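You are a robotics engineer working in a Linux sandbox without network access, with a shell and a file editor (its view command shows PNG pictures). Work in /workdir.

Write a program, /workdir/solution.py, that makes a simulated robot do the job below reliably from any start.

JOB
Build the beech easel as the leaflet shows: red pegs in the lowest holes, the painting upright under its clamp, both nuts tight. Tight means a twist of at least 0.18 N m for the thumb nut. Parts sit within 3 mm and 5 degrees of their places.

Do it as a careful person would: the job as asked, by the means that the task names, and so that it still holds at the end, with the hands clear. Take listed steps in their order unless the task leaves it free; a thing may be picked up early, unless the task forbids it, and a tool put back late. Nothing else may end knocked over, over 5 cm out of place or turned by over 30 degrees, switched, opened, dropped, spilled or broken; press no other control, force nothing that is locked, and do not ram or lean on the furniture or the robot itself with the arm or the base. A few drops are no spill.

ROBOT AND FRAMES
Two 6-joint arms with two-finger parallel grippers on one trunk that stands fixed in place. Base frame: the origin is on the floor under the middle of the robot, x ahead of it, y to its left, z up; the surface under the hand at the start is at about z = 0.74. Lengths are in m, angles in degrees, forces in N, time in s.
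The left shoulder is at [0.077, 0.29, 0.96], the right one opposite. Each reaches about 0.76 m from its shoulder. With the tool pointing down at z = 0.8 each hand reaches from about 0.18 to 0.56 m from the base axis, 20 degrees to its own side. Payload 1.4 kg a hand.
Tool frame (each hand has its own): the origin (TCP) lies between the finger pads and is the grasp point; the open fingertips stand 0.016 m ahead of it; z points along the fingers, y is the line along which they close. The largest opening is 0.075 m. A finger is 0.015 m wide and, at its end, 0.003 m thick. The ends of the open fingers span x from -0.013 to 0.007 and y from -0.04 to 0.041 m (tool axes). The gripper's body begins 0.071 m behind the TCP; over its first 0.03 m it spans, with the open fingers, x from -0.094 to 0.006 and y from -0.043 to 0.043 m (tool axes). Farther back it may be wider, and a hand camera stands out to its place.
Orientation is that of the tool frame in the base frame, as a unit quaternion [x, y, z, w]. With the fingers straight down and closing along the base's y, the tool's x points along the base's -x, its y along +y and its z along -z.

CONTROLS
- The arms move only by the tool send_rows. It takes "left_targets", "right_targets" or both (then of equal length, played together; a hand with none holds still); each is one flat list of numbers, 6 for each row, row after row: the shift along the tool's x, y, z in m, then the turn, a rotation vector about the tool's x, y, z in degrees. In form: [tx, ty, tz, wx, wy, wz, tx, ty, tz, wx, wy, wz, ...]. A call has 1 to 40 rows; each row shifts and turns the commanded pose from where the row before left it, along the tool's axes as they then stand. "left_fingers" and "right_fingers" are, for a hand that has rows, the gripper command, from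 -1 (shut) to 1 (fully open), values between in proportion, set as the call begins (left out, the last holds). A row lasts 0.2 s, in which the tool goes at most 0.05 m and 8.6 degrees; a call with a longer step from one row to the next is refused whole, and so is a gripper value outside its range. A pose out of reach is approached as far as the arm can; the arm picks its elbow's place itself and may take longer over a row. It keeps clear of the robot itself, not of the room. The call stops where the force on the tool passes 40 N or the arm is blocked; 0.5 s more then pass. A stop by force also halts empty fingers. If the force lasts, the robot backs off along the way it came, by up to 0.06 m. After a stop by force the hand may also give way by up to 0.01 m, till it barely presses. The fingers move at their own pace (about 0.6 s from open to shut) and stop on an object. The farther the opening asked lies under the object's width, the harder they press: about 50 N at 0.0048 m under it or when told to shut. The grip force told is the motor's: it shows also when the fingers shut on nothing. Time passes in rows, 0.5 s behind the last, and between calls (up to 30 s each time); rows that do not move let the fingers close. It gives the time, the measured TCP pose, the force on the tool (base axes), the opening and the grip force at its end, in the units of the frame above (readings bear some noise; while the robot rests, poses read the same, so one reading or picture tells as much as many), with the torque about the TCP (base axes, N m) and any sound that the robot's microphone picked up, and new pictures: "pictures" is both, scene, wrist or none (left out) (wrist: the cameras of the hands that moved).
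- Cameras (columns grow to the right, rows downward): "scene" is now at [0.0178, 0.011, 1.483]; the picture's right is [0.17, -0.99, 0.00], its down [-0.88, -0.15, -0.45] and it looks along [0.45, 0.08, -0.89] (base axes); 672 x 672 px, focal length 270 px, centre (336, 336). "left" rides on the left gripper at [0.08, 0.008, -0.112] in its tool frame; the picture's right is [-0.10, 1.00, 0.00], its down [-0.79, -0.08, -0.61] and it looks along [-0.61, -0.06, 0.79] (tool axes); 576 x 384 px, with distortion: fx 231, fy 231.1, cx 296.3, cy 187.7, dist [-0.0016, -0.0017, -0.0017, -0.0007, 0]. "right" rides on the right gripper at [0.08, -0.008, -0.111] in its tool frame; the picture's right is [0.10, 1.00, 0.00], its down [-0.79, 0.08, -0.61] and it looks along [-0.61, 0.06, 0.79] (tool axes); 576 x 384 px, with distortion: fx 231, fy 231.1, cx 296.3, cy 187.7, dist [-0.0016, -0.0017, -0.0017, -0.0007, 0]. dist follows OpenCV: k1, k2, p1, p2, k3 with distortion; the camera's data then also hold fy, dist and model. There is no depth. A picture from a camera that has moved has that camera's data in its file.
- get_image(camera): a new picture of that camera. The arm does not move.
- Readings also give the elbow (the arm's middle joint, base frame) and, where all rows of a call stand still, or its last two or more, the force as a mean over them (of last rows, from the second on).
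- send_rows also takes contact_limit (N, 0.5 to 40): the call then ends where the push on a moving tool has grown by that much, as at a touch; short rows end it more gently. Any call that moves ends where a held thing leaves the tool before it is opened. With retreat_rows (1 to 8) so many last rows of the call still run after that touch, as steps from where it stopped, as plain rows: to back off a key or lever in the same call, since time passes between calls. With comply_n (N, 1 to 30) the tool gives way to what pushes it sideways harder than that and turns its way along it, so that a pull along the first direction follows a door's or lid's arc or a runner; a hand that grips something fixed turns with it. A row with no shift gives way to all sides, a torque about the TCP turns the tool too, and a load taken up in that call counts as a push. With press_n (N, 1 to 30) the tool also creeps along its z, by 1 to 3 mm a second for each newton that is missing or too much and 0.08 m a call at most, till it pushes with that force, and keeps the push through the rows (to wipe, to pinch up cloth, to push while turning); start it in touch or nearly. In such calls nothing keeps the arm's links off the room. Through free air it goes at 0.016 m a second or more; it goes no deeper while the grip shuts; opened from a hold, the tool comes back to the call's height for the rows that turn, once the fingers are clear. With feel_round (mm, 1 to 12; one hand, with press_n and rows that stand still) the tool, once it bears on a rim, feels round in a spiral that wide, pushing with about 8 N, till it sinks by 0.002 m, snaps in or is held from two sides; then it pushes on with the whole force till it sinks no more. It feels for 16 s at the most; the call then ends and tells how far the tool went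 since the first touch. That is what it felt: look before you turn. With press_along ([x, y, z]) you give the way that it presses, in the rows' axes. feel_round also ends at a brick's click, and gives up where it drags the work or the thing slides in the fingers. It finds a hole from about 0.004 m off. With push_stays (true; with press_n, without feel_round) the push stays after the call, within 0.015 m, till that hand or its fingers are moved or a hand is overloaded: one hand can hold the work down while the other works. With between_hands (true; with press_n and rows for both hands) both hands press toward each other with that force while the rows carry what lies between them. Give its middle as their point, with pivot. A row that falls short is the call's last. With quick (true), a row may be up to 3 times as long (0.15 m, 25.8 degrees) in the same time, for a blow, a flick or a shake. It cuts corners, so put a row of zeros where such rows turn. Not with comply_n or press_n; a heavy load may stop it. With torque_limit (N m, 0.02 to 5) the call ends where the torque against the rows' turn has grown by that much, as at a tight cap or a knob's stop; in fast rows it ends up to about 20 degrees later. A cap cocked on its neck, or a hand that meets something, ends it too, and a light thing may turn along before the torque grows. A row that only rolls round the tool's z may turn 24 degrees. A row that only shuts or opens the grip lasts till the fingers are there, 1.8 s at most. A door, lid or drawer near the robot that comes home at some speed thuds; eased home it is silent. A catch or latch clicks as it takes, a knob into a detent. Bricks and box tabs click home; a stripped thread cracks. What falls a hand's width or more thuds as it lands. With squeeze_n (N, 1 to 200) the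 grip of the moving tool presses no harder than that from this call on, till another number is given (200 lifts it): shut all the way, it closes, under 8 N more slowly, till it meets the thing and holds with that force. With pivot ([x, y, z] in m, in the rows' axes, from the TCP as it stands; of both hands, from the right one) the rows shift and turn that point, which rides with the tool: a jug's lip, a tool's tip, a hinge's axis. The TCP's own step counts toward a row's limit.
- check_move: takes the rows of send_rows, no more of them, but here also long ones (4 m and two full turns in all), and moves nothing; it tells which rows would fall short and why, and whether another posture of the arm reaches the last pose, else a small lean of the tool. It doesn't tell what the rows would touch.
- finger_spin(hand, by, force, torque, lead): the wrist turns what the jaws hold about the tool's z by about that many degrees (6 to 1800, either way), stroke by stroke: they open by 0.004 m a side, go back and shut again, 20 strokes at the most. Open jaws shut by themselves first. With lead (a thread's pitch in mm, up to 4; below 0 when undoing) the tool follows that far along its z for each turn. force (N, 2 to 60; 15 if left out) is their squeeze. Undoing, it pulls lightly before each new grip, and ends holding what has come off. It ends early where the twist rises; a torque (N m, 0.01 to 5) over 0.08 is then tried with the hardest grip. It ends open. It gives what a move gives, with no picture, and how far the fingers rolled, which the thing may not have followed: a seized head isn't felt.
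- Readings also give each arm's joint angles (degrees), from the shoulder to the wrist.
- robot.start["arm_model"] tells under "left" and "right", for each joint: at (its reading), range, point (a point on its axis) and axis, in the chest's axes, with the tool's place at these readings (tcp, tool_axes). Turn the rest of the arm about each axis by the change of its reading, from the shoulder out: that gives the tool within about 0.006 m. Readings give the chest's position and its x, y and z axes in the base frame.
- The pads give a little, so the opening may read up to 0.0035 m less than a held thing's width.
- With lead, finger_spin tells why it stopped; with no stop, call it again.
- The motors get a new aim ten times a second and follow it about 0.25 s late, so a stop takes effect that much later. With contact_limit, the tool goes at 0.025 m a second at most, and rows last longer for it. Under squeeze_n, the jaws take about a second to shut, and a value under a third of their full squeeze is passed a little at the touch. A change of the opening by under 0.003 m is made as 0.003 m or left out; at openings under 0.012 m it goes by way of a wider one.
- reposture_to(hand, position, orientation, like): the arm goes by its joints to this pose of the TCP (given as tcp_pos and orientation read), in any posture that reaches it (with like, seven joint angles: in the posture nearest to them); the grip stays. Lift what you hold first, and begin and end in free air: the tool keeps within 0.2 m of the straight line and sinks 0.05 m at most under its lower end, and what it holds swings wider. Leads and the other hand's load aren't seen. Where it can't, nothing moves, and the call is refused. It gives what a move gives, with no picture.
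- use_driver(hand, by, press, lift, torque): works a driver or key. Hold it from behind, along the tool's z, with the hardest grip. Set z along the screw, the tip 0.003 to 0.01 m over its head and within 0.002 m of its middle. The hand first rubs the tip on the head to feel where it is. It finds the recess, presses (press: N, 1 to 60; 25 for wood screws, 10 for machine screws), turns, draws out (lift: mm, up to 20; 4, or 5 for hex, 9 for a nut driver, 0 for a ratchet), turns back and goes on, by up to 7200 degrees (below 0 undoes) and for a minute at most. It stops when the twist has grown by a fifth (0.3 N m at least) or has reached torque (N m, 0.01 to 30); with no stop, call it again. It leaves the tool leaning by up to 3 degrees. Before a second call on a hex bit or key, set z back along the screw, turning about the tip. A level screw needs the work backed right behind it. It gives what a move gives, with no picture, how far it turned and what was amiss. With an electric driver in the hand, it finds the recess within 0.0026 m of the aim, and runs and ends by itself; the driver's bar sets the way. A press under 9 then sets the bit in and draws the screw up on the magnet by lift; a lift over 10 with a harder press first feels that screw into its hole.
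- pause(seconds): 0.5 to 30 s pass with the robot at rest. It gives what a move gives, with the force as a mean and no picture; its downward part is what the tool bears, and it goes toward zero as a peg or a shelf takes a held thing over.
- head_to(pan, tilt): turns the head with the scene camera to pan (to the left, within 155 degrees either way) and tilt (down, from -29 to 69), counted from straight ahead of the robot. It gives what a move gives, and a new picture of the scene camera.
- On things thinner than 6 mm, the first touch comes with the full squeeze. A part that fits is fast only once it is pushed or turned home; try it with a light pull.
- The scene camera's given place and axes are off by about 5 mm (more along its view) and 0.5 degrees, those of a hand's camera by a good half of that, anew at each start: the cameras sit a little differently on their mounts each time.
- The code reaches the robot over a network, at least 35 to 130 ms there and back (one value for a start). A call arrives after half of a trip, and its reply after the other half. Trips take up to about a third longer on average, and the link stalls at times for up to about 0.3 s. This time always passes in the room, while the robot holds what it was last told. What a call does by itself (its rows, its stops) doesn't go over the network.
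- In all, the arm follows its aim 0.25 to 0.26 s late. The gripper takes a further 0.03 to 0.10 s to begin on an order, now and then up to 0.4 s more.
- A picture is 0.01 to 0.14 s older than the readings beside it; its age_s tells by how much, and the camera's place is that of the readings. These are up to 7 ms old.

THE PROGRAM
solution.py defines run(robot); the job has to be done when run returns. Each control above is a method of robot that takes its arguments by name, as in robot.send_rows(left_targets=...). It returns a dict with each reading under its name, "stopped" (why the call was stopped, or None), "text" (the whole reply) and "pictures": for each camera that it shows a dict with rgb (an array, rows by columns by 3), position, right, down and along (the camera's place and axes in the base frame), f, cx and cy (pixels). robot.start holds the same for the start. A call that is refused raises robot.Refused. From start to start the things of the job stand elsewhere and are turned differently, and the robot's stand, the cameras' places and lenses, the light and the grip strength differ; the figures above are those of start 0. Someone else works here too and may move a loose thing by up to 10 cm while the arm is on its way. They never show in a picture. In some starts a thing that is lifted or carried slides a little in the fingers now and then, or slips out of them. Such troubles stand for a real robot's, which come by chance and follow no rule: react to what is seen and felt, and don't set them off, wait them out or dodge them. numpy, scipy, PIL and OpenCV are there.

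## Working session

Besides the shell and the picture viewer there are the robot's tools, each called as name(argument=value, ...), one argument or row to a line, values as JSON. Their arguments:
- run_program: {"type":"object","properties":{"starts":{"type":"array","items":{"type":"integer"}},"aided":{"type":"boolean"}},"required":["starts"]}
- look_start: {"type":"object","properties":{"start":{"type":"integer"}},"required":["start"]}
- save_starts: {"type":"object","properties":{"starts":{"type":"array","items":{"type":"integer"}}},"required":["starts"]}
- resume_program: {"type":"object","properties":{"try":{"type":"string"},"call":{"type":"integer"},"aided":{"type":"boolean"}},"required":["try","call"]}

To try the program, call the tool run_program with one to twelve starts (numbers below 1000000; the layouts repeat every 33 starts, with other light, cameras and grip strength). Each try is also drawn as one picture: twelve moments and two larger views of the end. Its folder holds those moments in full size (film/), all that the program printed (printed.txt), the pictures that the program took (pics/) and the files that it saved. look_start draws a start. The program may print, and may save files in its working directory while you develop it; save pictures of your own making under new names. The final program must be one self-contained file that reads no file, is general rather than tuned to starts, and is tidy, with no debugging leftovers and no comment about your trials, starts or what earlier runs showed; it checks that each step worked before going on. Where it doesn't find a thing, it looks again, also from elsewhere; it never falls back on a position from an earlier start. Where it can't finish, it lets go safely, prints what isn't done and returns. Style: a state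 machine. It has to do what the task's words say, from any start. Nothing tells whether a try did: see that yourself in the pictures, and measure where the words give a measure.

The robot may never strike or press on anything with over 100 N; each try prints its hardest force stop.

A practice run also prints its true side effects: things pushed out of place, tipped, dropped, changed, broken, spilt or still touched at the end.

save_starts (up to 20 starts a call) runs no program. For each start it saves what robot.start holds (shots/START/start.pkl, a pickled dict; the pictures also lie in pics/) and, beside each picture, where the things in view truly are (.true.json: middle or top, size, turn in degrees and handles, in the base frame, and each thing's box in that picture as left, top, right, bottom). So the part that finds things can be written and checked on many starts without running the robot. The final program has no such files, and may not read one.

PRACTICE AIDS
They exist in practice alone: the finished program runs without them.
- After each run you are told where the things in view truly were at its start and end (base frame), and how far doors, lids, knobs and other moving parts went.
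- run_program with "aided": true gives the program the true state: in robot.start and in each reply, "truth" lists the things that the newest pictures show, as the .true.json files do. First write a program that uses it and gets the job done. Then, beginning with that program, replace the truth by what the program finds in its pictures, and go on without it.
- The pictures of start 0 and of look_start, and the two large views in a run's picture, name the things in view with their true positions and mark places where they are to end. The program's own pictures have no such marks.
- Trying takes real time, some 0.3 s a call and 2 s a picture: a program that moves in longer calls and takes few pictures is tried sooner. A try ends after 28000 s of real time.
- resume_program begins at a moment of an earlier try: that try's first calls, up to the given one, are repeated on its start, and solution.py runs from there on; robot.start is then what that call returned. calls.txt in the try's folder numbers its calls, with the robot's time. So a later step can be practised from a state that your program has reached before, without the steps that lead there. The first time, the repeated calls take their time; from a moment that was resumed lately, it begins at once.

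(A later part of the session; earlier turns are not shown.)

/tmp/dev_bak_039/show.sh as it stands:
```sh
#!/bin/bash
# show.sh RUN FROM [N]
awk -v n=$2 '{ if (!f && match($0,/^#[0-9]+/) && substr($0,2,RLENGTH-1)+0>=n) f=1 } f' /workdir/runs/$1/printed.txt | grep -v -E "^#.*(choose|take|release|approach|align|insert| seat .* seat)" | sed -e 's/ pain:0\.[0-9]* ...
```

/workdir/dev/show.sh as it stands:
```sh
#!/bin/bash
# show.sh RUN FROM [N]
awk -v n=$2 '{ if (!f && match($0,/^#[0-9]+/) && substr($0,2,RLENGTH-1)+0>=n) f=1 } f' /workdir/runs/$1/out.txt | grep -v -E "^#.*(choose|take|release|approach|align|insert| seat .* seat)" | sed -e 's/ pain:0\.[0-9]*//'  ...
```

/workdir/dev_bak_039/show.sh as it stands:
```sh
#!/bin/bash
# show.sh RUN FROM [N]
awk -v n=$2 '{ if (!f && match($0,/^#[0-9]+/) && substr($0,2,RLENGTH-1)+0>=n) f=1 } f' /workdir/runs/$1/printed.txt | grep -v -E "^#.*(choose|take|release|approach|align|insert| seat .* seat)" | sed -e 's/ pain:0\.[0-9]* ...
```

```bash
cd /workdir; dev/show.sh 041_start1 200 130
```

```text
  look#205 dipp:0.72 peg:0.38 err [-1.2  0.  -0.1] sill [-4. -5.  0.]
  eye2#206 dipp:0.52 err [-1.3 -0.7 -0.1] sill [-4. -5.  0.]
   #208 r0 -4.5 -6 30.5 / -0 -6 -0  at -4.2 -2.7 30.3 / 0.5 -6.8 0.1  F 0 0 -1
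   #209 r0 -4.5 -6 26 / -0 -5 -0  at -3.8 -5.1 26.5 / -0.7 -4.9 0  F -1 -1 -1
      wipe 6.0,-2.9(2,3) 7.7,-2.8(2,2) 7.7,-2.8(2,2) 8.6,-2.8(4,4)
   #212 r0 3 -6 24 / -0 -5 -0  at 4.8 -4.2 23.7 / 0.6 -5.3 -0  F -4 3 4
   #213 r0 1 -6 18 / -0 -1 -0  at -0.3 -5.3 15.6 / 0 -0.8 -0.1  F 0 -0 -0
   #214 r0 0 -6 13 / 0 1.5 0  at -0.1 -6 13.2 / -0.8 0.6 0.1  F -1 0 -1
  look#215 dipp:0.72 err [-0.6 -0.2  0. ] sill [-4. -5.  0.]
  eye2#216 dipp:0.64 err [-0.8 -0.3  0.2] sill [-4. -5.  0.]
   #216 r0 SEEN h=14.8  at -0.2 -4.3 13.3 / -0.8 0.7 -1.9  F -1 0 -1
  look#218 dipp:0.71 err [-0.5 -0.8 -0.4] sill [-4. -5.  0.]
  eye2#219 dipp:0.64 err [-1.1 -0.7 -0. ] sill [-4. -5.  0.]
   #221 r0 0 -4.5 17 / -10 0 0  at -0.6 0.4 18.2 / -9.1 1.7 -0.8  F -1 -1 4
      wipe -0.4,-2.1(6,6) 0.4,-2.4(4,6) 1.8,-2.8(6,8) 2.5,-2.8(5,7) 3.1,-3.1(5,6) 3.1,-3.1(5,6) 4.9,-5.0(5,8)
   #227 r0 0 4 11.7 / -10 0 0  at 3.5 5.3 13.2 / -9.9 -1.2 0.8  F -0 -5 8
   #228 r0 0 1 6.2 / -5 0 0  at 2.1 -1.2 10.1 / -5.2 -0.2 0.1  F -1 -1 2
   #229 r0 0 0.5 3 / 0 0 0  at 1.9 -0.2 7.2 / 0 -0.1 0.2  F 1 -1 3
  look#230 dipp:0.75 err [ 0.7 -0.6 -0.3] sill [-4. -4.  0.]
  eye2#231 dipp:0.58 err [ 0.  -0.7  0.4] sill [-5. -4.  0.]
   #231 r0 SEEN h=13.9  at 0.3 -0.8 13.6 / 0.4 -0.2 -0.1  F 0 -1 2
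  look#233 dipp:0.55 err [-0.5 -1.4  0.6] sill [-4. -5.  0.]
  eye2#234 dipp:0.55 err [-0.5 -1.4  0.7] sill [-5. -5.  0.]
   #236 r0 0 -4.5 17 / -10 0 0  at -1.2 0.6 17.1 / -8.8 0.2 -0.1  F -1 -1 3
      wipe 0.2,-2.1(5,8) 0.7,-2.1(5,8) 1.2,-2.3(4,8) 1.7,-2.2(6,9) 2.4,-2.5(6,9) 2.9,-2.5(8,10) 4.2,-2.6(7,10) 4.2,-2.6(7,10) 4.8,-3.5(4,11)
   #244 r0 0 4 11.7 / -10 0 0  at 3.3 5.4 13.6 / -10.7 -0.2 0.3  F -2 -4 11
   #245 r0 0 1 6.2 / -5 0 0  at 1.6 -2.1 10.3 / -5.6 0 0.2  F -1 -1 2
   #246 r0 0 0.5 3 / 0 0 0  at 1 -1.1 8.2 / -0.1 0.2 0.1  F 0 0 4
  look#247 dipp:0.76 err [-0.7 -0.8  0.7] sill [-5. -5.  0.]
  eye2#248 dipp:0.58 err [-0.7 -0.8  0.6] sill [-5. -5.  0.]
   #248 r0 SEEN h=13.1  at -1.8 0.2 13.1 / -0.6 0.1 0.3  F -1 -0 3
  look#250 dipp:0.66 err [ 0.1 -1.  -0.3] sill [-5. -5.  0.]
  eye2#251 dipp:0.58 err [ 1.2 -1.6  0.6] sill [-6. -5.  0.]
   #253 r0 0 -4.5 17 / -10 0 0  at -1.6 0.8 16.7 / -9.1 0 0.1  F 1 -1 5
      wipe 0.2,-2.8(5,7) 0.3,-2.9(6,7) 0.7,-2.9(7,7) 1.3,-3.1(7,8) 2.5,-3.6(6,8) 6.9,-5.6(5,7) 6.9,-5.6(5,7) 7.3,-6.4(4,8)
   #260 r0 0 4 11.7 / -10 0 0  at 1.8 8.1 10.3 / -10.1 -0.2 0.1  F -2 -4 8
   #261 r0 0 1 6.2 / -5 0 0  at 0.7 -0.7 8.8 / -5.1 -0.3 0.3  F -0 0 2
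   #262 r0 0 0.5 3 / 0 0 0  at 0.1 0.8 7.2 / -0.1 -0.1 0.3  F -2 3 3
  look#263 dipp:0.73 err [-0.7 -1.3  1.3] sill [-5. -3.  0.]
  eye2#264 dipp:0.58 err [-0.4 -1.6  0.8] sill [-5. -3. -0.]
   #264 r0 SEEN h=12.4  at -2.9 -0 12.6 / -2.3 0.1 0.3  F -1 2 2
  look#266 dipp:0.66 err [-0.8 -2.3  0.1] sill [-5. -3. -0.]
  eye2#267 dipp:0.60 err [ 5.5 -3.2  0.8] sill [-6. -5. -0.]
   #269 r0 0 -4.5 17 / -10 0 0  at -2.3 0.4 16.2 / -9.1 -0 0.6  F -1 -2 5
      wipe 0.3,-2.3(5,7) 1.0,-2.3(7,7) 1.4,-2.5(6,7) 2.5,-3.3(7,8) 3.9,-3.9(6,8) 3.9,-3.9(6,8) 7.7,-6.3(4,9)
   #275 r0 0 4 11.7 / -10 0 0  at 0.1 8.1 9.9 / -10.1 -0.1 -0.1  F -1 -4 9
   #276 r0 0 1 6.2 / -5 0 0  at -0.7 -0.3 9.7 / -5.2 0.1 0.1  F -1 0 2
   #277 r0 0 0.5 3 / 0 0 0  at -1 0.6 8.2 / 0.1 0.5 0.1  F 0 0 5
  look#278 dipp:0.76 err [-0.7 -2.1  1.2] sill [-6. -3. -0.]
  eye2#279 dipp:0.61 err [-0.2 -2.1  0.6] sill [-5. -4. -0.]
   #279 r0 SEEN h=12.8  at -2.3 0.1 12.8 / -2 0.3 0.3  F 1 -0 4
  look#281 dipp:0.67 err [ 0.  -0.8 -0.8] sill [-4. -3. -0.]
  eye2#282 dipp:0.62 err [-0.6 -0.6 -0.1] sill [-4. -3. -0.]
   #284 r0 0 -4.5 17 / -10 0 0  at -2.1 0.5 14.3 / -6.5 0 0  F -0 1 2
      wipe 1.0,-0.5(5,8) 1.5,-0.7(5,7) 1.7,-0.7(6,7) 2.1,-0.9(7,7) 3.5,-1.4(6,8) 3.5,-1.4(6,8) 4.9,-2.8(5,8)
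   #290 r0 0 4 11.7 / -10 0 0  at 1.9 5.4 11.5 / -10.2 -0.2 -0.1  F -1 -5 8
   #291 r0 0 1 6.2 / -5 0 0  at 0.6 -1 9.1 / -5.2 0.1 -0  F -1 -0 2
   #292 r0 0 0.5 3 / 0 0 0  at 0.2 0.7 8 / 0.2 0.1 0.1  F -1 -0 4
  look#293 dipp:0.75 err [-1.  -1.6  0.9] sill [-5. -4. -0.]
  eye2#294 dipp:0.61 err [-1.  -1.7  0.7] sill [-5. -4. -0.]
   #294 r0 SEEN h=12.8  at -2.3 0.1 12.7 / -1.6 0.3 0.4  F -2 1 4
#294 711s withdraw dipper rail right seat 0
#295 715s offer dipper rail right seat 0
  look#297 dipp:0.75 err [ 0.3 -0.6  0.8] sill [-5. -4. -0.]
  eye2#298 dipp:0.62 err [ 0.6 -0.8  0.7] sill [-5. -5. -0.]
   #300 r0 -4.5 -6 29.5 / 0 -7 0  at -4.7 -5.5 28.8 / 0.1 -6.5 0.1  F 0 0 -1
      wipe 4.6,-5.4(4,4) 5.2,-5.2(4,4) 6.3,-5.1(5,5) 7.6,-5.1(6,4) 7.6,-5.1(6,4) 7.8,-5.5(7,7)
   #305 r0 2.5 -6 24 / 0 -7 0  at 3.1 -5.7 23.3 / 0.4 -6.7 -0.7  F -7 2 7
   #306 r0 1 -6 19 / -0 -6.5 -0  at -1.2 -6.7 23.9 / 0.1 -6.6 -0.8  F 0 -1 6
  look#307 dipp:0.73 err [-0.3 -1.4  0.3] sill [-5. -4. -0.]
  eye2#308 dipp:0.70 err [-0.2 -1.4  0.4] sill [-5. -5. -0.]
   #308 r0 SEEN h=36.2  at -0.6 -7.3 24.4 / 0 -6.8 -1.6  F 0 -1 5
#308 732s withdraw dipper rail right seat 0
#309 734s offer dipper rail right seat 0
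#309 734s look_on dipper rail right seat 0
  eye2#310 dipp:0.62 err [-0.6 -1.6  0.7] sill [-5. -5. -0.]
  look#312 dipp:0.70 peg:0.40 err [-0.2 -1.   0.1] sill [-5. -5. -0.]
  eye2#313 dipp:0.69 err [-0.3 -1.   0.1] sill [-5. -5. -0.]
   #315 r0 -4.5 -6 29.5 / 0 -7 0  at -4.3 -6.4 30.1 / -0.2 -6.3 0  F -1 0 -1
      wipe 4.2,-6.5(2,4) 5.0,-6.6(2,3) 11.1,-8.8(3,2) 11.1,-8.8(3,2) 11.1,-8.8(3,2)
   #318 r0 2.5 -6 24 / 0 -7 0  at 6.9 -2.7 21.2 / 0.9 -7.3 0.3  F -3 3 2
   #319 r0 1 -6 19 / -0 -6.5 -0  at -0.5 -4.1 21.8 / 0.6 -7.3 -0.1  F 0 -0 3
  look#320 dipp:0.73 err [ 0.5 -0.9 -0.2] sill [-5. -3. -0.]
  eye2#321 dipp:0.64 err [ 0.4 -0.9 -0. ] sill [-5. -4. -0.]
   #321 r0 SEEN h=34.6  at 0.5 -3.8 22.2 / 0.6 -7.2 -0.5  F -1 -1 3
  look#323 dipp:0.70 err [ 0.5 -1.2  0.2] sill [-5. -4. -0.]
  eye2#324 dipp:0.64 err [ 0.3 -1.4  0.3] sill [-5. -4. -0.]
   #326 r0 -4.5 -6 30.5 / -0 -6 -0  at -4.6 -6.6 30.5 / -0.4 -4.7 0.1  F 0 1 -1
   #327 r0 -4.5 -6 26 / -0 -5 -0  at -5.2 -6.1 26.2 / -1.3 -2.5 -0  F 0 1 -1
      wipe 0.5,-2.4(3,7) 1.3,-2.2(4,7) 2.9,-2.0(3,6) 4.7,-1.8(3,5) 5.7,-1.5(4,4) 6.7,-1.0(4,5) 10.5,1.2(3,5) 10.5,1.2(3,5) 11.6,1.4(5,7)
   #335 r0 3 -6 24 / -0 -5 -0  at 6.4 -7.3 27.6 / -0.1 -5.6 0.1  F -5 4 7
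   #336 r0 1 -6 18 / -0 -1 -0  at 1.4 -7.7 24.9 / -0.3 -1.3 0.2  F -0 0 2
   #337 r0 0 -6 13 / 0 1.5 0  at -0.4 -8.7 19.1 / -4.1 5.1 -0.4  F -1 1 2
  look#338 dipp:0.76 err [-0.1 -0.6  0.4] sill [-4. -4. -0.]
  eye2#339 dipp:0.61 err [-0.1 -0.7  0.1] sill [-5. -4. -0.]
   #339 r0 SEEN h=28.8  at 3.3 -7.3 24.4 / -4.8 2 -0.4  F -0 0 1
  look#341 dipp:0.73 err [ 0.1 -1.   0.1] sill [-4. -5. -0.]
  eye2#342 dipp:0.63 err [-0.3 -1.2  0.2] sill [-5. -4. -0.]
   #344 r0 -4.5 -6 30.5 / -0 -6 -0  at -3.8 -6.4 31 / -0.6 -5.2 -0.1  F 1 -0 -1
   #345 r0 -4.5 -6 26 / -0 -5 -0  at -3.8 -5.7 26.5 / -1.9 -2.5 0.2  F 1 -1 -1
      wipe 2.0,-2.0(1,4) 2.7,-2.0(3,4) 3.4,-1.7(3,5) 4.7,-1.7(3,4) 5.4,-1.2(3,3) 5.7,-1.0(4,4) 6.8,-0.6(4,4) 6.8,-0.6(4,4) 7.3,-0.7(4,6)
   #353 r0 3 -6 24 / -0 -5 -0  at 3.5 -4.9 25.9 / 0.4 -5 0.8  F -4 2 6
   #354 r0 1 -6 18 / -0 -1 -0  at -2 -3.7 15.3 / 0.3 -0.5 0.5  F -1 -0 -1
   #355 r0 0 -6 13 / 0 1.5 0  at -0.3 -4.7 13.5 / -0.6 0.6 0.3  F -1 1 2
  look#356 dipp:0.75 err [ 0.3 -1.4  0.6] sill [-5. -4. -0.]
  eye2#357 dipp:0.67 err [ 0.3 -1.3  0.5] sill [-5. -5.  0.]
   #357 r0 SEEN h=14.3  at 0.6 -5.3 12.7 / -0.5 0.7 0.4  F -0 0 -1
  look#359 dipp:0.73 err [ 2.  -0.4  0.1] sill [-5. -4.  0.]
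  eye2#360 dipp:0.65 err [ 1.9 -0.5  0. ] sill [-5. -5.  0.]
   #362 r0 0 -4.5 17 / -10 0 0  at -0.1 -7.2 16.5 / -11.8 1.7 0.1  F 0 -1 -1
      wipe 3.5,-3.3(3,1) 4.0,-3.7(2,2) 6.1,-3.7(2,2) 6.8,-3.7(3,2) 7.6,-3.9(3,3) 11.3,-5.5(3,5) 11.3,-5.5(3,5) 12.1,-6.8(1,6)
   #369 r0 0 4 11.7 / -10 0 0  at 1.8 4.9 9.7 / -9.9 -1 -0.3  F -1 -1 6
   #370 r0 0 1 6.2 / -5 0 0  at 0.8 -1.7 7.3 / -5.3 -0.3 -0.2  F -0 -0 1
   #371 r0 0 0.5 3 / 0 0 0  at 0.6 0.1 1.4 / 0.3 -0 0.1  F 0 0 0
  look#372 dipp:0.75 err [-0.4 -0.1  0.5] sill [-4. -5.  0.]
  eye2#373 dipp:0.67 err [-0.3  0.   0.3] sill [-4. -5.  0.]
   #373 r0 SEEN h=1.9  at 0.3 0.2 1.7 / 0.1 -0.2 0.4  F 1 -1 -1
#373 829s slide dipper rail right seat 0
CAP
WALL 1728 cpu 145 {'call': 860, 'pic': 575}
VERDICT foot -1,0,0 | foot -1,0,0 | dipp -1,0,2
```

```bash
cd /workdir/dev; cat arms.py
```

```text
# ---------------------------------------------------------------- moving the arms
# Moves are planned in true joint angles. The aim that is sent leads each joint by what its friction holds it back.

class Trouble(Exception):
    """A step did not go as it should."""


def eased(count):
    share = np.arange(1, count + 1) / count
    return share - 0.8 * np.sin(2 * math.pi * share) / (2 * math.pi)


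def within(axes, shift_mm, turn_degrees):
    """A tolerance along and about the axes of a pose."""
    return np.kron(np.eye(2), axes[:3, :3].T) / spread(shift_mm, turn_degrees)[:, None]


class Arms:
    ROW = np.array([0.046, 8.0])
    SAG = np.array([0.0, -0.13, -0.17, 0.0, 0.0, 0.0])
    SCATTER = np.array([0.11, 0.28, 0.24, 0.11, 0.08, 0.08])
    LEAST_STEP = np.array([0.18, 0.5, 0.4, 0.13, 0.11, 0.11])
    STIFFNESS = np.array([50.0, 60.0, 80.0, 20.0, 10.0, 10.0])

    def __init__(self, robot, world):
        self.robot, self.world = robot, world
        self.aim = {hand: world.tools[hand].readings for hand in HANDS}
        self.learned = {hand: np.zeros((2, 6)) for hand in HANDS}

    def call(self, control, **arguments):
        try:
            reply = getattr(self.robot, control)(**arguments)
        except self.robot.Refused as refusal:
            raise Trouble(f'{control} was refused: {refusal}') from refusal
        self.world.read(reply)
        return reply

    def readings(self, hand):
        return self.world.tools[hand].readings

    def send(self, hand, aims, opening=None, pictures='none', **options):
        """Plays aims (in the readings' angles) as rows and gives the last reply."""
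        poses = [fk(hand, self.aim[hand])]
        for aim in np.clip(aims, LIMITS[:, 0] + 0.7, LIMITS[:, 1] - 0.7):
            for count in itertools.count(1):
                P = fk(hand, np.linspace(self.aim[hand], aim, count + 1))
                if (np.transpose(gap(P[:-1], P[1:])) <= self.ROW).all():
                    break
            poses += list(P[1:])
            self.aim[hand] = aim
        rows = twist(np.array(poses[:-1]), np.array(poses[1:])) * np.repeat([1, math.degrees(1)], 3)
        if opening is not None:
            options[hand + '_fingers'] = float(np.clip(2 * opening / FULL_OPENING - 1, -1, 1))
        for first in range(0, len(rows), 40):
            options[hand + '_targets'] = np.round(rows[first:first + 40], 9).ravel().tolist()
            reply = self.call('send_rows', pictures=pictures if first + 40 >= len(rows) else 'none', **options)
            if reply['stopped'] or 'out of reach' in reply['text']:
                self.aim[hand] = self.readings(hand)
                raise Trouble(f'the {hand} arm stopped: {reply["stopped"] or "out of reach"}')
        return reply

    @staticmethod
    def friction(q):
        return np.array([0.5, 1.15 + 0.96 * math.sin(math.radians(q[1])), 1.05, 1.22, 1.14, 0.82])

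    def lead(self, hand, way):
        """The aims that take the joints through true angles; where they end, and which way each moved last."""
        way = np.asarray(way) - self.world.tools[hand].offset()
        if not np.isfinite(way).all():
            raise Trouble(f'the {hand} arm cannot reach there')
        place, sense, aims = self.readings(hand), np.zeros(6, int), []
        self.learned[hand] *= math.exp(-norm(way[-1] - place) / 80)
        for q in way:
            moves = np.abs(q - place) > 0.1
            sense, place = np.where(moves, np.sign(q - place).astype(int), sense), np.where(moves, q, place)
            aims.append(place + self.SAG + sense * (self.friction(q) + self.learned[hand][sense.clip(0), range(6)]))
        return aims, place, sense

    def follow(self, hand, way, rest=2, learn=True, **options):
        """Goes through true joint angles, one set a row, and rests there."""
        start, learned, (aims, place, sense) = self.readings(hand), self.learned[hand], self.lead(hand, way)
        reply = self.send(hand, aims + [aims[-1]] * rest + [place + self.SAG], **options)
        if learn:
            short = sense * (place - self.readings(hand))
            learned[sense.clip(0), range(6)] += np.where(np.abs(self.readings(hand) - start) > 0.15, 0.6, 0.4) * short
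            np.clip(learned, -0.5 * self.friction(place), 0.8 * self.friction(place), out=learned)
        return reply

    def levers(self, hand, point):
        """What one degree of each joint does at a point that rides with the tool, as twists (6x6)."""
        J = joint_twists(hand, self.world.tools[hand].angles())
        J[:3] += np.cross(J[3:].T, point).T
        return J * math.radians(1)

    def nudge(self, hand, pose, tolerance, point):
        """The small move of a few joints that best brings the tool to a pose, or None if there is no gain.

        The tolerance is a matrix that turns an error (a twist about the point, in the base's axes) into a cost.
        """
        tool = self.world.tools[hand]
        J = tolerance @ self.levers(hand, point)
        wanted = tolerance @ twist(SAME, inv(at(point)) @ pose @ inv(tool.pose()) @ at(point))
        options = [(wanted @ wanted - 1.0, None)]
        for count in range(1, 7):
            for joints in map(list, itertools.combinations(range(6), count)):
                change = np.zeros(6)
                change[joints] = np.linalg.lstsq(J[:, joints], wanted, rcond=None)[0]
                change = np.sign(change) * np.maximum(np.abs(change), self.LEAST_STEP)
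                cost = np.square(J @ change - wanted).sum() + np.square(J * self.SCATTER)[:, joints].sum()
                options.append((cost, change))
        return min(options, key=lambda option: option[0])[1]

    def settle(self, hand, pose, tolerance, point=None, tries=4, **options):
        """Nudges the tool toward a pose until it is near enough, or so many times."""
        tool = self.world.tools[hand]
        for _ in range(tries):
            if gap(tool.pose(), pose)[1] > 3.5:
                self.glide(hand, pose, stride=0.003, swing=1.2, learn=False, **options)
                continue
            change = self.nudge(hand, pose, tolerance, pose[:3, 3] if point is None else point)
            if change is None:
                break
            count = math.ceil(np.abs(change).max() / 0.8)
            self.follow(hand, tool.angles() + np.outer(steps(0, count, 1)[1:] / count, change), rest=3, **options)

    def dip(self, hand, point, depth, **options):
        """Lowers a point that rides with the tool by turning the shoulder alone."""
        change = np.eye(6)[1] * -depth / self.levers(hand, point)[2, 1]
        way = self.world.tools[hand].angles() + np.outer(steps(0, 1, 0.2)[1:], change)
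        return self.follow(hand, way, rest=3, learn=False, **options)

    def glide(self, hand, *poses, stride=0.02, swing=6.0, **options):
        """Goes straight through true tool poses."""
        ends = (self.world.tools[hand].pose(),) + poses
        return self.follow(hand, ik(hand, np.vstack([line(A, B, stride, swing) for A, B in zip(ends, ends[1:])])), **options)

    def beyond(self, hand, q, force, point=None):
        """By how much the joints have to aim beyond their places to push with a force at a point or the TCP."""
        point = fk(hand, q)[:3, 3] if point is None else point
        return np.degrees(np.r_[force, np.cross(point, force)] @ joint_twists(hand, q) / self.STIFFNESS)

    def lean(self, hand, pose, point, force, **options):
        """Goes straight to a pose and on by as much as it takes to push with a force at a point."""
        tool = self.world.tools[hand]
        way = ik(hand, line(tool.pose(), pose, min(max(gap(tool.pose(), pose)[0] / 4, 0.001), 0.005), 1.0))
        return self.follow(hand, way + self.beyond(hand, tool.angles(), force, point) * eased(len(way))[:, None], learn=False, **options)

    def wipe(self, hand, way, point, press, along, beyond_goal):
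        """Goes a way while bearing on a rim, then pushes along it ever harder until the point is at its goal.

        If the point has not dropped by then, the shoulder sinks while the other joints keep pushing.
        """
        q, down = way[-1], -np.sign(self.levers(hand, point)[2, 1])
        bearing = self.beyond(hand, q, -press * UP, point)
        self.send(hand, self.lead(hand, way)[0] + bearing * np.minimum(np.arange(len(way)) / 4, 1)[:, None])
        for _ in range(9):
            if beyond_goal() @ along > -0.5 * MM:
                break
            self.send(hand, [self.aim[hand] + self.beyond(hand, q, 0.8 * along, point)])
        if beyond_goal()[2] > -2.5 * MM:
            sunk = self.readings(hand) + self.SAG + bearing + down * (self.friction(q) + 0.2)
            self.send(hand, np.linspace(self.aim[hand], np.where(np.arange(6) == 1, sunk, self.aim[hand]), 4)[1:])

    def travel(self, hand, space, goal, **options):
        """Goes round the obstacles to true joint angles."""
        tool = self.world.tools[hand]
        path = space.path(tool.angles(), goal, tool.offset()) if np.isfinite(goal).all() else None
        if path is None:
            raise Trouble(f'no free way for the {hand} arm')
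        way = []
        for a, b in zip(path, path[1:]):
            P = fk(hand, np.linspace(a, b, 11))
            length = np.sum(gap(P[:-1], P[1:]), axis=1) / self.ROW
            way += list(a + (b - a) * eased(int(1.8 * length.max()) + 2)[:, None])
        return self.follow(hand, way, **options)

    def relax(self, hand, **options):
        """Stops pushing: the aim comes back to where the joints are."""
        return self.send(hand, np.linspace(self.aim[hand], self.readings(hand) + self.SAG, 4)[1:], **options)

    def grip(self, hand, opening, **options):
        return self.send(hand, [self.aim[hand]] * 2, opening, **options)

    def rebase(self, hand):
        """Makes the aim exactly known again, unless the arms are too close together for that."""
        aim = self.readings(hand) + self.SAG
        T = fk(hand, aim)
        with contextlib.suppress(Trouble):
            self.call('reposture_to', hand=hand, position=T[:3, 3].tolist(),
                      orientation=Rotation.from_matrix(T[:3, :3]).as_quat().tolist(), like=np.insert(aim, 2, 0).tolist())
            self.aim[hand] = aim
```

```bash
cd /workdir/dev; cat parts.py; cat v.py | head -60
```

```text
# ---------------------------------------------------------------- the easel's parts (mm)
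# The easel's frame is its sill's: x to the right, y to the back, z up from the table.

SPAN = 56.0
POSTS_Y = -36.3
PITCH, THREAD = 1.0, 5.6
TIGHT = 0.32
HOVER = 0.007


def pair(half_x, *rest):
    """A box at each of the easel's two sides."""
    return [(x - half_x, x + half_x, *rest) for x in (-SPAN, SPAN)]


def place(x, y, z):
    return shift(x * MM, y * MM, z * MM)


@dataclass(eq=False)
class Kind:
    """A kind of part: its looks, its bulk, where it may be gripped, and where it belongs."""
    name: str
    shape: Shape
    bulk: list
    grips: list
    seats: list
    entry: float
    spins: np.ndarray = None
    rest: np.ndarray = None
    way_in: tuple = (0, 0, -1)
    squeeze: float = 60.0
    give: float = 0.3
    round: bool = False
    spot: tuple = (0, 0, 0)
    view: tuple = (0, 0, 0)
    mouths: tuple = ((0, 0, 0),)
    taker: str = None
    play: tuple = (0.4, 0.4, 0.5, 0.5, 0.5)

    def __post_init__(self):
        self.shape.done()
        self.bulk = np.array(self.bulk, float).reshape(-1, 3, 2) * MM
        self.spins = SAME[None] if self.spins is None else self.spins
        self.rest = SAME if self.rest is None else self.rest
        self.entry *= MM
        self.way_in, self.view = np.array(self.way_in, float), np.array(self.view)
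        self.play = np.r_[np.array([*self.play[:2], 0.15]) * MM, np.radians(self.play[2:])]
        self.spot, self.mouths = np.array(self.spot) * MM, np.array(self.mouths) * MM
        self.mouth = self.mouths.mean(0)


def make_kinds():
    half_turn, any_turn = rz(np.array([0, 180])), rz(np.arange(0, 360, 15))
    sill = Shape('beech').block([(-100, 100, -14, 14, 0, 28)], pair(12.6, -14, 14, 13.9, 28))
    foot = Shape('beech').block([(-12, 12, -83, 83, 0, 28)], [
        (-12, 12, -69.85, -52.65, 15.8, 28), (-12, 12, 38.7, 67.9, 0, 14.3), (-6.3, 6.3, 7.55, 26.45, 5, 28)])
    rail = Shape('beech').block([(-85, 85, -8, 8, 0, 28), (-26, 26, -54, -8, 0, 11.8)], pair(12.6, -8, 8, 0, 12.3))
    rail.rod((0, -31, 11.8), (0, -31, 20), 20, 'brass').disc((0, -31, 20), UP, 17.7, 'unknown')
    upright = Shape('beech').block([(-6, 6, -9, 9, -21, 0)])
    upright.hull(rectangle(9, 12, 0) + rectangle(9, 12, 196.2) + rectangle(5, 7.7, 200.3))
    upright.rod((0, 0, 200), (0, 0, 222), 2.8, 'steel', rims=(1,))
    for z, s in itertools.product((22, 44, 66), (-1, 1)):
        upright.disc((0, 12 * s, z), (0, s, 0), 4.1)
    peg = Shape('red').hull([(8.66 * math.cos(t), y, 8.66 * math.sin(t))
                             for t in (np.arange(8) + 0.5) * math.pi / 4 for y in (-16, 0)])
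    peg.rod((0, 0, 0), (0, 22, 0), 3.7, rims=(1,))
    ledge_bulk = [(-90, 90, -38, 18, 0, 16), (-90, 90, -38, -32.3, 16, 23)]
    ledge = Shape('beech').block(ledge_bulk, pair(9.8, -12.6, 12.6, 0, 16))
    painting = Shape('canvas').block([(-70, 70, -8, 8, 0, 100)])
    for band, low, high in (('meadow', 0.2, 26), ('trees', 26, 68), ('sky', 68, 99.8)):
        painting.solid(corners((-69.8, 69.8, -8.05, -7.9, low, high)), band)
    clamp = Shape('walnut').block([(-74, 74, -38, 18, 6.3, 22), (-74, 74, -38, -32.5, 0, 6.3),
                                   (-30, 30, 0, 18, 0, 6.3)], pair(9.8, -12.6, 12.6, 6.3, 22))
    head = Shape('beech').block([(-80, 80, -12, 12, 0, 12)])
    for x in (-SPAN, SPAN):
        head.disc((x, 0, 12), UP, 3.55).disc((x, 0, 0), -UP, 3.55)
    nut = Shape('black').rod((0, 0, 6.4), (0, 0, 19), 13.7).rod((0, 0, 0), (0, 0, 6.4), 7.1, rims=(0,))
    cup = Shape('steel').rod((0, 0, 0), (0, 0, 34), 16)

    posts = [(-SPAN, 0, 0), (SPAN, 0, 0)]

    def both(y, z):
        return [place(x, y, z) for x in (-SPAN, SPAN)]

    return [
        Kind('sill', sill, [(-100, 100, -14, 14, 0, 28)],
             [(-43, 43, -14, 14, 0, 28), (69, 100, -14, 14, 0, 28), (-100, -69, -14, 14, 0, 28)], [SAME], 0, half_turn),
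        Kind('foot', foot, [(-12, 12, -83, 83, 0, 28)],
             [(-12, 12, -83, 38, 0, 28), (-12, 12, 68, 83, 0, 28)], both(-53.3, 0), 28, spot=(0, 18, 0), view=(0, 1, 0),
             mouths=[(0, 53.3, 0)], play=(0.3, 0.3, 0.1, 0.2, 1.3)),
        Kind('dipper rail', rail, [(-85, 85, -8, 8, 0, 28), (-26, 26, -54, -8, 0, 12), (-11, 11, -51, -11, 12, 20),
                                   (-19, 19, -44, -18, 12, 20)],
             [(x - 8, x + 8, -8, 8, 12, 28) for x in (-30, -25, 25, 30)] + [(x - 8, x + 8, -8, 8, 0, 28) for x in (-79, 79)],
             [place(0, -114.55, 3.5)], 24.5, mouths=posts, taker='foot', play=(1.5, 0.5, 1.0, 0.1, 0.4)),
        Kind('upright', upright, [(-6, 6, -9, 9, -21, 0), (-9, 9, -12, 12, 0, 200), (-3, 3, -3, 3, 200, 222)],
             [(-9, 9, -12, 12, 4, 196)], both(POSTS_Y, 28), 21, half_turn, rx(-90),
             spot=(0, 0, 55), view=(0, 0, -1), mouths=[(0, 0, -21)], taker='foot', play=(0.6, 0.5, 0.3, 0.3, 1.2)),
        Kind('peg', peg, [(-8, 8, -16, 0, -8, 8), (-4, 4, 0, 22, -4, 4)],
             [(-8, 8, -16, -4, -8, 8), (-8, 8, -19, -7, -8, 8)],
             both(POSTS_Y - 12, 50), 22, ry(np.arange(0, 360, 45)), way_in=(0, 1, 0), spot=(0, -8, 0),
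             view=(0, 1, 0), mouths=[(0, 22, 0)], taker='upright', play=(0.6, 0.8, 1.5, 3, 1.5)),
        Kind('ledge', ledge, ledge_bulk, [(-90, 90, -38, 18, 0, 16)], [place(0, POSTS_Y, 57.8)], 192.2, mouths=posts, taker='upright', play=(0.7, 0.5, 1.5, 0.3, 0.4)),
        Kind('painting', painting, [(-70, 70, -8, 8, 0, 100)], [(-70, 70, -8, 8, 83, 100)],
             [place(0, POSTS_Y - 21.8, 73.8)], 7, squeeze=20, give=1.2, mouths=posts, taker='ledge', play=(1.5, 1.2, 1.0, 0.3, 0.8)),
        Kind('clamp', clamp, [(-74, 74, -38, 18, 0, 22)], [(-74, 74, -38, 18, 4, 22)],
             [place(0, POSTS_Y, 167.5)], 76.2, mouths=posts, taker='upright', play=(0.8, 0.8, 1.5, 0.5, 0.4)),
        Kind('head rail', head, [(-80, 80, -12, 12, 0, 12)], [(-80, 80, -12, 12, 0, 12)],
             [place(0, POSTS_Y, 228.2)], 21.8, half_turn, mouths=posts, taker='upright', play=(1.0, 1.0, 0.3, 0.2, 0.7)),
        Kind('nut', nut, [(-14, 14, -14, 14, 0, 19)], [(-14, 14, -7, 7, 3, 19)], both(POSTS_Y, 240.2), 9.8, any_turn,
             round=True, taker='upright', play=(0.8, 0.8, 0.5, 0.5, 0)),
        Kind('cup', cup, [(-16, 16, -16, 16, 0, 34)], [(-16, 16, -7, 7, 12, 34)], [place(0, -145.55, 15.3)], 8.2,
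             any_turn, squeeze=12, round=True, taker='dipper rail', play=(1.5, 1.2, 0.5, 0.5, 0))]


ORDER = make_kinds()
KINDS = {kind.name: kind for kind in ORDER}


def resting(kind, up):
    """The pose of a part that lies on the table with its middle over the origin and the given axis up."""
    up = np.array(up, float)
    x = np.roll(np.abs(up), 1)
    T = at(np.zeros(3), np.array([x, np.cross(up, x), up]))
    box = apply(T, [kind.shape.lo, kind.shape.hi])
    return shift(*-box.mean(0)[:2], TABLE_Z - box[:, 2].min()) @ T


def upward_axis(T):
    k = int(np.abs(T[2, :3]).argmax())
    return tuple(np.eye(3)[k] * np.sign(T[2, k]) + 0.0)


# ---------------------------------------------------------------- the gripper (mm, in the tool's frame)

FINGER_Z = np.array([16, 8, 0, -10, -20, -38, -52, -66.0])
FINGER_BACK = np.array([-5, -11, -18, -28, -38, -60, -90, -92.0])
FINGER_OUTSIDE = np.array([2.2, 3.2, 4.5, 7.0, 10.2, 17.2, 21.5, 25.0])
FINGER_FRONT = 7.0
FULL_OPENING = 0.075


def finger_shape():
    """The finger on the side of +y, from its pad."""
    shape = Shape('black')
    rings = [[(x, y, z) for x in (FINGER_FRONT, back) for y in (0, outside)]
             for z, back, outside in zip(FINGER_Z, FINGER_BACK, FINGER_OUTSIDE)]
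    for a, b in zip(rings, rings[1:]):
        shape.solid(a + b)
    return shape.edge([ring[1] for ring in rings[-2::-1]] + [ring[0] for ring in rings[:3]]).done()


def palm_shape():
    shape = Shape('black')
    shape.solid(corners((-94, 7, -45, 45, -84, -61)))
    shape.solid(corners((-73, -15, -29, 29, -190, -84)))
    return shape.done()


FINGER, PALM = finger_shape(), palm_shape()
MIRROR = np.diag([1.0, -1.0, 1.0, 1.0])
TABLE = Shape('table').block([(100, 1100, -700, 700, -30, -0.1)]).done()

PLATE = Shape('black').block([(-80, 165, -410, 410, 820, 890)]).done()
import sys; sys.path.insert(0,'/workdir/dev')
from view import *
# v.py RUN n[:raw] ... : crops round the joint of the held part
r=sys.argv[1]; ims=[]
for a in sys.argv[2:]:
    a=a.split(':'); n=int(a[0]); b,cam,pic,truth=looked(r,n); m=b.move; P=Picture(pic); k=m.part.kind
    p=b.point(k.mouth/MM) if m.seat is not None else m.part.middle()
    if 'c' in a and b.route: p=b.point(b.route[0].corner)
    if 'm' in a: p=m.part.middle()
    c=apply(inv(b.world.cameras[cam].pose()),p); px=P.project(c[None])[0].astype(int)
    size=[float(x) for x in a[1:] if x[0].isdigit()]; s=int((size[0] if size else 50)*MM*231/norm(c))
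    x0,y0=np.clip(px[0]-s,0,P.width-2*s),np.clip(px[1]-s*3//4,0,P.height-2*(s*3//4))
    x0,y0=max(x0,0),max(y0,0)
    ims.append(cv2.resize(show(r,n,600/(2*s),(x0,y0,min(x0+2*s,P.width),min(y0+2*(s*3//4),P.height)),raw='o' not in a),(600,450)))
sheet(ims,min(len(ims),2))
```

```bash
cd /workdir; dev/show.sh 041_start14 225 75
```

```text
#225 570s look_on dipper rail right seat 0
  eye2#227 dipp:0.70 err [ 1.9 -1.3  0.3] sill [-6.  6.  0.]
  look#229 dipp:0.78 err [ 1.5 -0.4 -0.1] sill [-6.  6.  0.]
  eye2#230 dipp:0.71 err [ 1.4 -0.4  0. ] sill [-6.  6.  0.]
   #232 r0 -4.5 -6 29.5 / 0 -7 0  at -4.2 -7 29.8 / -0.4 -7.4 -0  F -1 0 -1
      wipe 0.1,-6.1(4,5) 3.4,-6.1(3,3) 5.0,-6.0(2,3) 9.7,-9.3(1,0) 9.7,-9.3(1,0) 9.7,-9.3(1,0)
   #236 r0 2.5 -6 24 / 0 -7 0  at 5.5 0.1 20.6 / 1.2 -6.3 0.5  F -1 2 0
   #237 r0 1 -6 19 / -0 -6.5 -0  at -0.4 -1.3 17.6 / 0.5 -6.1 -0.1  F -1 1 -0
  look#238 dipp:0.75 err [ 1.1 -0.3  0.2] sill [-5.  6.  0.]
  eye2#239 dipp:0.62 err [ 0.9 -0.4  0.3] sill [-5.  6.  0.]
   #239 r0 SEEN h=27.9  at 1.3 -0.8 17.5 / 0.6 -6 -0.7  F -1 1 -2
  look#241 dipp:0.73 err [ 2.4  0.1 -0.4] sill [-5.  5.  0.]
  eye2#242 dipp:0.64 err [ 2.  -0.8  0.5] sill [-6.  6.  0.]
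   #244 r0 -4.5 -6 30.5 / -0 -6 -0  at -6 -3.3 29.6 / 0.9 -6.5 -0.1  F 1 -2 -1
   #245 r0 -4.5 -6 26 / -0 -5 -0  at -3.6 -5.4 27.1 / -0.2 -5.2 -0.1  F 0 -1 -1
      wipe 4.1,-3.9(2,2) 7.1,-3.8(2,1) 7.1,-3.8(2,1) 7.6,-5.6(2,3)
   #248 r0 3 -6 24 / -0 -5 -0  at 4.1 -3.9 21.5 / 0.2 -4.4 0.2  F -2 3 3
   #249 r0 1 -6 18 / -0 -1 -0  at 1.5 -6.8 18.5 / -1.1 -2.6 -0.2  F -0 -1 -1
   #250 r0 0 -6 13 / 0 1.5 0  at 0.9 -6.2 13.4 / -0.1 1.2 0.1  F -0 1 -0
  look#251 dipp:0.72 err [ 1.6 -0.5 -0. ] sill [-6.  6.  0.]
  eye2#252 dipp:0.68 err [ 1.4 -0.6  0.1] sill [-6.  6.  0.]
   #252 r0 SEEN h=16.6  at 0.3 -5.2 13.8 / -0.1 1.3 -2  F 0 1 0
  look#254 dipp:0.69 err [ 1.9 -1.2 -0.3] sill [-6.  6.  0.]
  eye2#255 dipp:0.61 err [ 1.4 -1.1 -0. ] sill [-5.  6.  0.]
   #257 r0 0 -4.5 17 / -10 0 0  at 1.1 1.5 17 / -7.8 2.3 -0  F -0 -0 2
      wipe -1.2,-3.1(4,6) -0.5,-3.1(5,6) 0.8,-3.0(7,5) 2.1,-3.3(5,6) 2.1,-3.3(5,6) 2.8,-4.6(4,9)
   #262 r0 0 4 11.7 / -10 0 0  at 3.1 4.3 12.4 / -10.3 -0.8 0.8  F -1 -4 9
   #263 r0 0 1 6.2 / -5 0 0  at 1.8 -1.2 10.2 / -5.2 -0.6 0.1  F -0 -1 3
   #264 r0 0 0.5 3 / 0 0 0  at 1.8 -0.4 7.8 / -0 -0.4 0.5  F 1 0 2
  look#265 dipp:0.78 err [1.  0.  0.1] sill [-6.  5.  0.]
  eye2#266 dipp:0.69 err [ 0.9 -0.1 -0.1] sill [-5.  7.  0.]
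   #266 r0 SEEN h=13.1  at 1.1 2 12.9 / -0.1 -0.2 1.4  F -0 -0 2
  look#268 dipp:0.67 err [ 2.1 -0.5 -1.2] sill [-5.  6.  0.]
  eye2#269 dipp:0.70 err [ 0.6 -1.7 -0.3] sill [-6.  6.  0.]
   #271 r0 0 -4.5 17 / -10 0 0  at -1.6 0.3 16.8 / -9 -0 -0.2  F 0 -1 3
      wipe 0.7,-3.0(5,7) 1.1,-3.1(5,8) 1.4,-2.6(5,8) 1.9,-2.8(4,7) 2.4,-3.0(7,10) 3.0,-3.1(7,8) 3.7,-3.2(8,8) 3.7,-3.2(8,8) 4.6,-3.9(6,10)
   #279 r0 0 4 11.7 / -10 0 0  at 2 4.9 12.8 / -10.7 -0.1 -0.2  F -1 -6 10
   #280 r0 0 1 6.2 / -5 0 0  at -0.1 -1.7 11.6 / -5.5 -0.4 -0.1  F -1 1 2
   #281 r0 0 0.5 3 / 0 0 0  at 0.2 -0.4 8.6 / -0.3 -0.5 0.1  F -1 0 4
  look#282 dipp:0.74 err [ 1.9 -1.4  0.5] sill [-8.  5.  0.]
  eye2#283 dipp:0.69 err [ 1.4 -1.4 -0.3] sill [-6.  7.  0.]
   #283 r0 SEEN h=13.1  at 1.3 0.7 13.3 / -1.5 -0 1  F -1 1 3
  look#285 dipp:0.63 err [ 3.8 -1.1 -1.1] sill [-6.  5.  0.]
  eye2#286 dipp:0.64 err [ 2.1 -1.9  0.3] sill [-6.  6.  0.]
   #288 r0 0 -4.5 17 / -10 0 0  at -0.4 -0.9 16.5 / -9.8 -0.5 -0.1  F -0 0 3
      wipe 0.7,-0.8(4,8) 1.1,-0.5(3,6) 1.6,-0.7(4,8) 2.0,-0.7(5,9) 2.5,-0.7(6,9) 2.9,-0.9(6,9) 3.4,-1.1(7,10) 5.4,-1.4(5,8) 5.4,-1.4(5,8) 6.1,-1.6(5,10)
   #297 r0 0 4 11.7 / -10 0 0  at 5.5 5.2 14.8 / -11.1 -0.6 0.1  F -1 -5 10
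   #298 r0 0 1 6.2 / -5 0 0  at 3.5 -1.9 12.7 / -5.5 -0.8 -0  F -0 -1 3
   #299 r0 0 0.5 3 / 0 0 0  at 2.5 -0.7 10.4 / -0 -0.6 0.2  F -1 2 4
  look#300 dipp:0.72 err [ 0.5 -0.9  0.9] sill [-7.  6.  0.]
  eye2#301 dipp:0.64 err [ 0.7 -0.9  0.2] sill [-5.  7.  0.]
   #301 r0 SEEN h=13.1  at 0.7 0.1 13.2 / -1.7 0.2 0.3  F -1 1 3
  look#303 dipp:0.61 err [ 2.9 -1.1 -1.9] sill [-5.  6.  0.]
  eye2#304 dipp:0.59 err [ 1.8 -2.2 -0.2] sill [-7.  6.  0.]
   #306 r0 0 -4.5 17 / -10 0 0  at 0.5 0 17.5 / -10.3 2.3 0.1  F -1 0 2
      wipe -0.6,-3.5(4,6) 0.2,-3.6(2,5) 1.1,-3.8(4,7) 2.7,-4.2(6,6) 3.7,-4.5(5,5) 3.7,-4.5(5,5) 4.7,-5.3(3,9)
   #312 r0 0 4 11.7 / -10 0 0  at 3.6 4.7 12.2 / -10.3 -1.1 0.8  F 0 -3 9
   #313 r0 0 1 6.2 / -5 0 0  at 2.1 -1.5 11.2 / -5.4 -0.6 0.1  F 0 0 3
   #314 r0 0 0.5 3 / 0 0 0  at 1.2 -0.1 8.8 / -0.3 -0.1 0.1  F -0 1 4
  look#315 dipp:0.68 err [-0.1 -1.6  1.1] sill [-7.  6.  0.]
  eye2#316 dipp:0.68 err [ 1.  -1.8 -0.1] sill [-6.  7. -0.]
   #316 r0 SEEN h=12.5  at 1.3 -0.1 9.4 / -2.5 3.6 0.1  F -1 2 4
  look#318 dipp:0.58 err [ 2.8 -2.1 -0.3] sill [-6.  6. -0.]
  eye2#319 dipp:0.60 err [ 1.7 -3.1 -0.2] sill [-7.  7.  0.]
   #321 r0 0 -4.5 17 / -10 0 0  at 1.8 1.3 16.5 / -9.3 1.1 0.2  F -1 -1 3
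      wipe -0.7,-1.7(4,7) 0.2,-1.6(4,8) 0.8,-1.7(4,6) 1.5,-1.7(4,6) 1.9,-1.7(4,6) 4.5,-2.4(4,4) 4.5,-2.4(4,4) 5.4,-3.1(3,8)
   #328 r0 0 4 11.7 / -10 0 0  at 5.1 6.6 13.3 / -9.7 -1.9 0  F -1 -3 8
   #329 r0 0 1 6.2 / -5 0 0  at 3.9 -1.5 12.5 / -5.3 -0.9 -0.2  F -1 1 2
   #330 r0 0 0.5 3 / 0 0 0  at 2.6 -0.4 9.6 / -0 -0.8 -0.1  F 0 -0 3
  look#331 dipp:0.69 err [-2.4 -1.9  2.2] sill [-7.  8. -0.]
  eye2#332 dipp:0.66 err [-1.1 -0.7  0.6] sill [-5.  7. -0.]
   #332 r0 SEEN h=13.5  at -0 1.2 12.9 / -2.4 0.9 -0.5  F -1 -1 1
#332 740s withdraw dipper rail right seat 0
#333 745s offer dipper rail right seat 0
  look#335 dipp:0.67 err [ 1.2 -2.1  1. ] sill [-7.  7. -0.]
```

```bash
cd /workdir; python3 dev/v.py 041_start1 218:110 219:110 230:110 231:110 359:110 360:110
```

```text
(no output)
```

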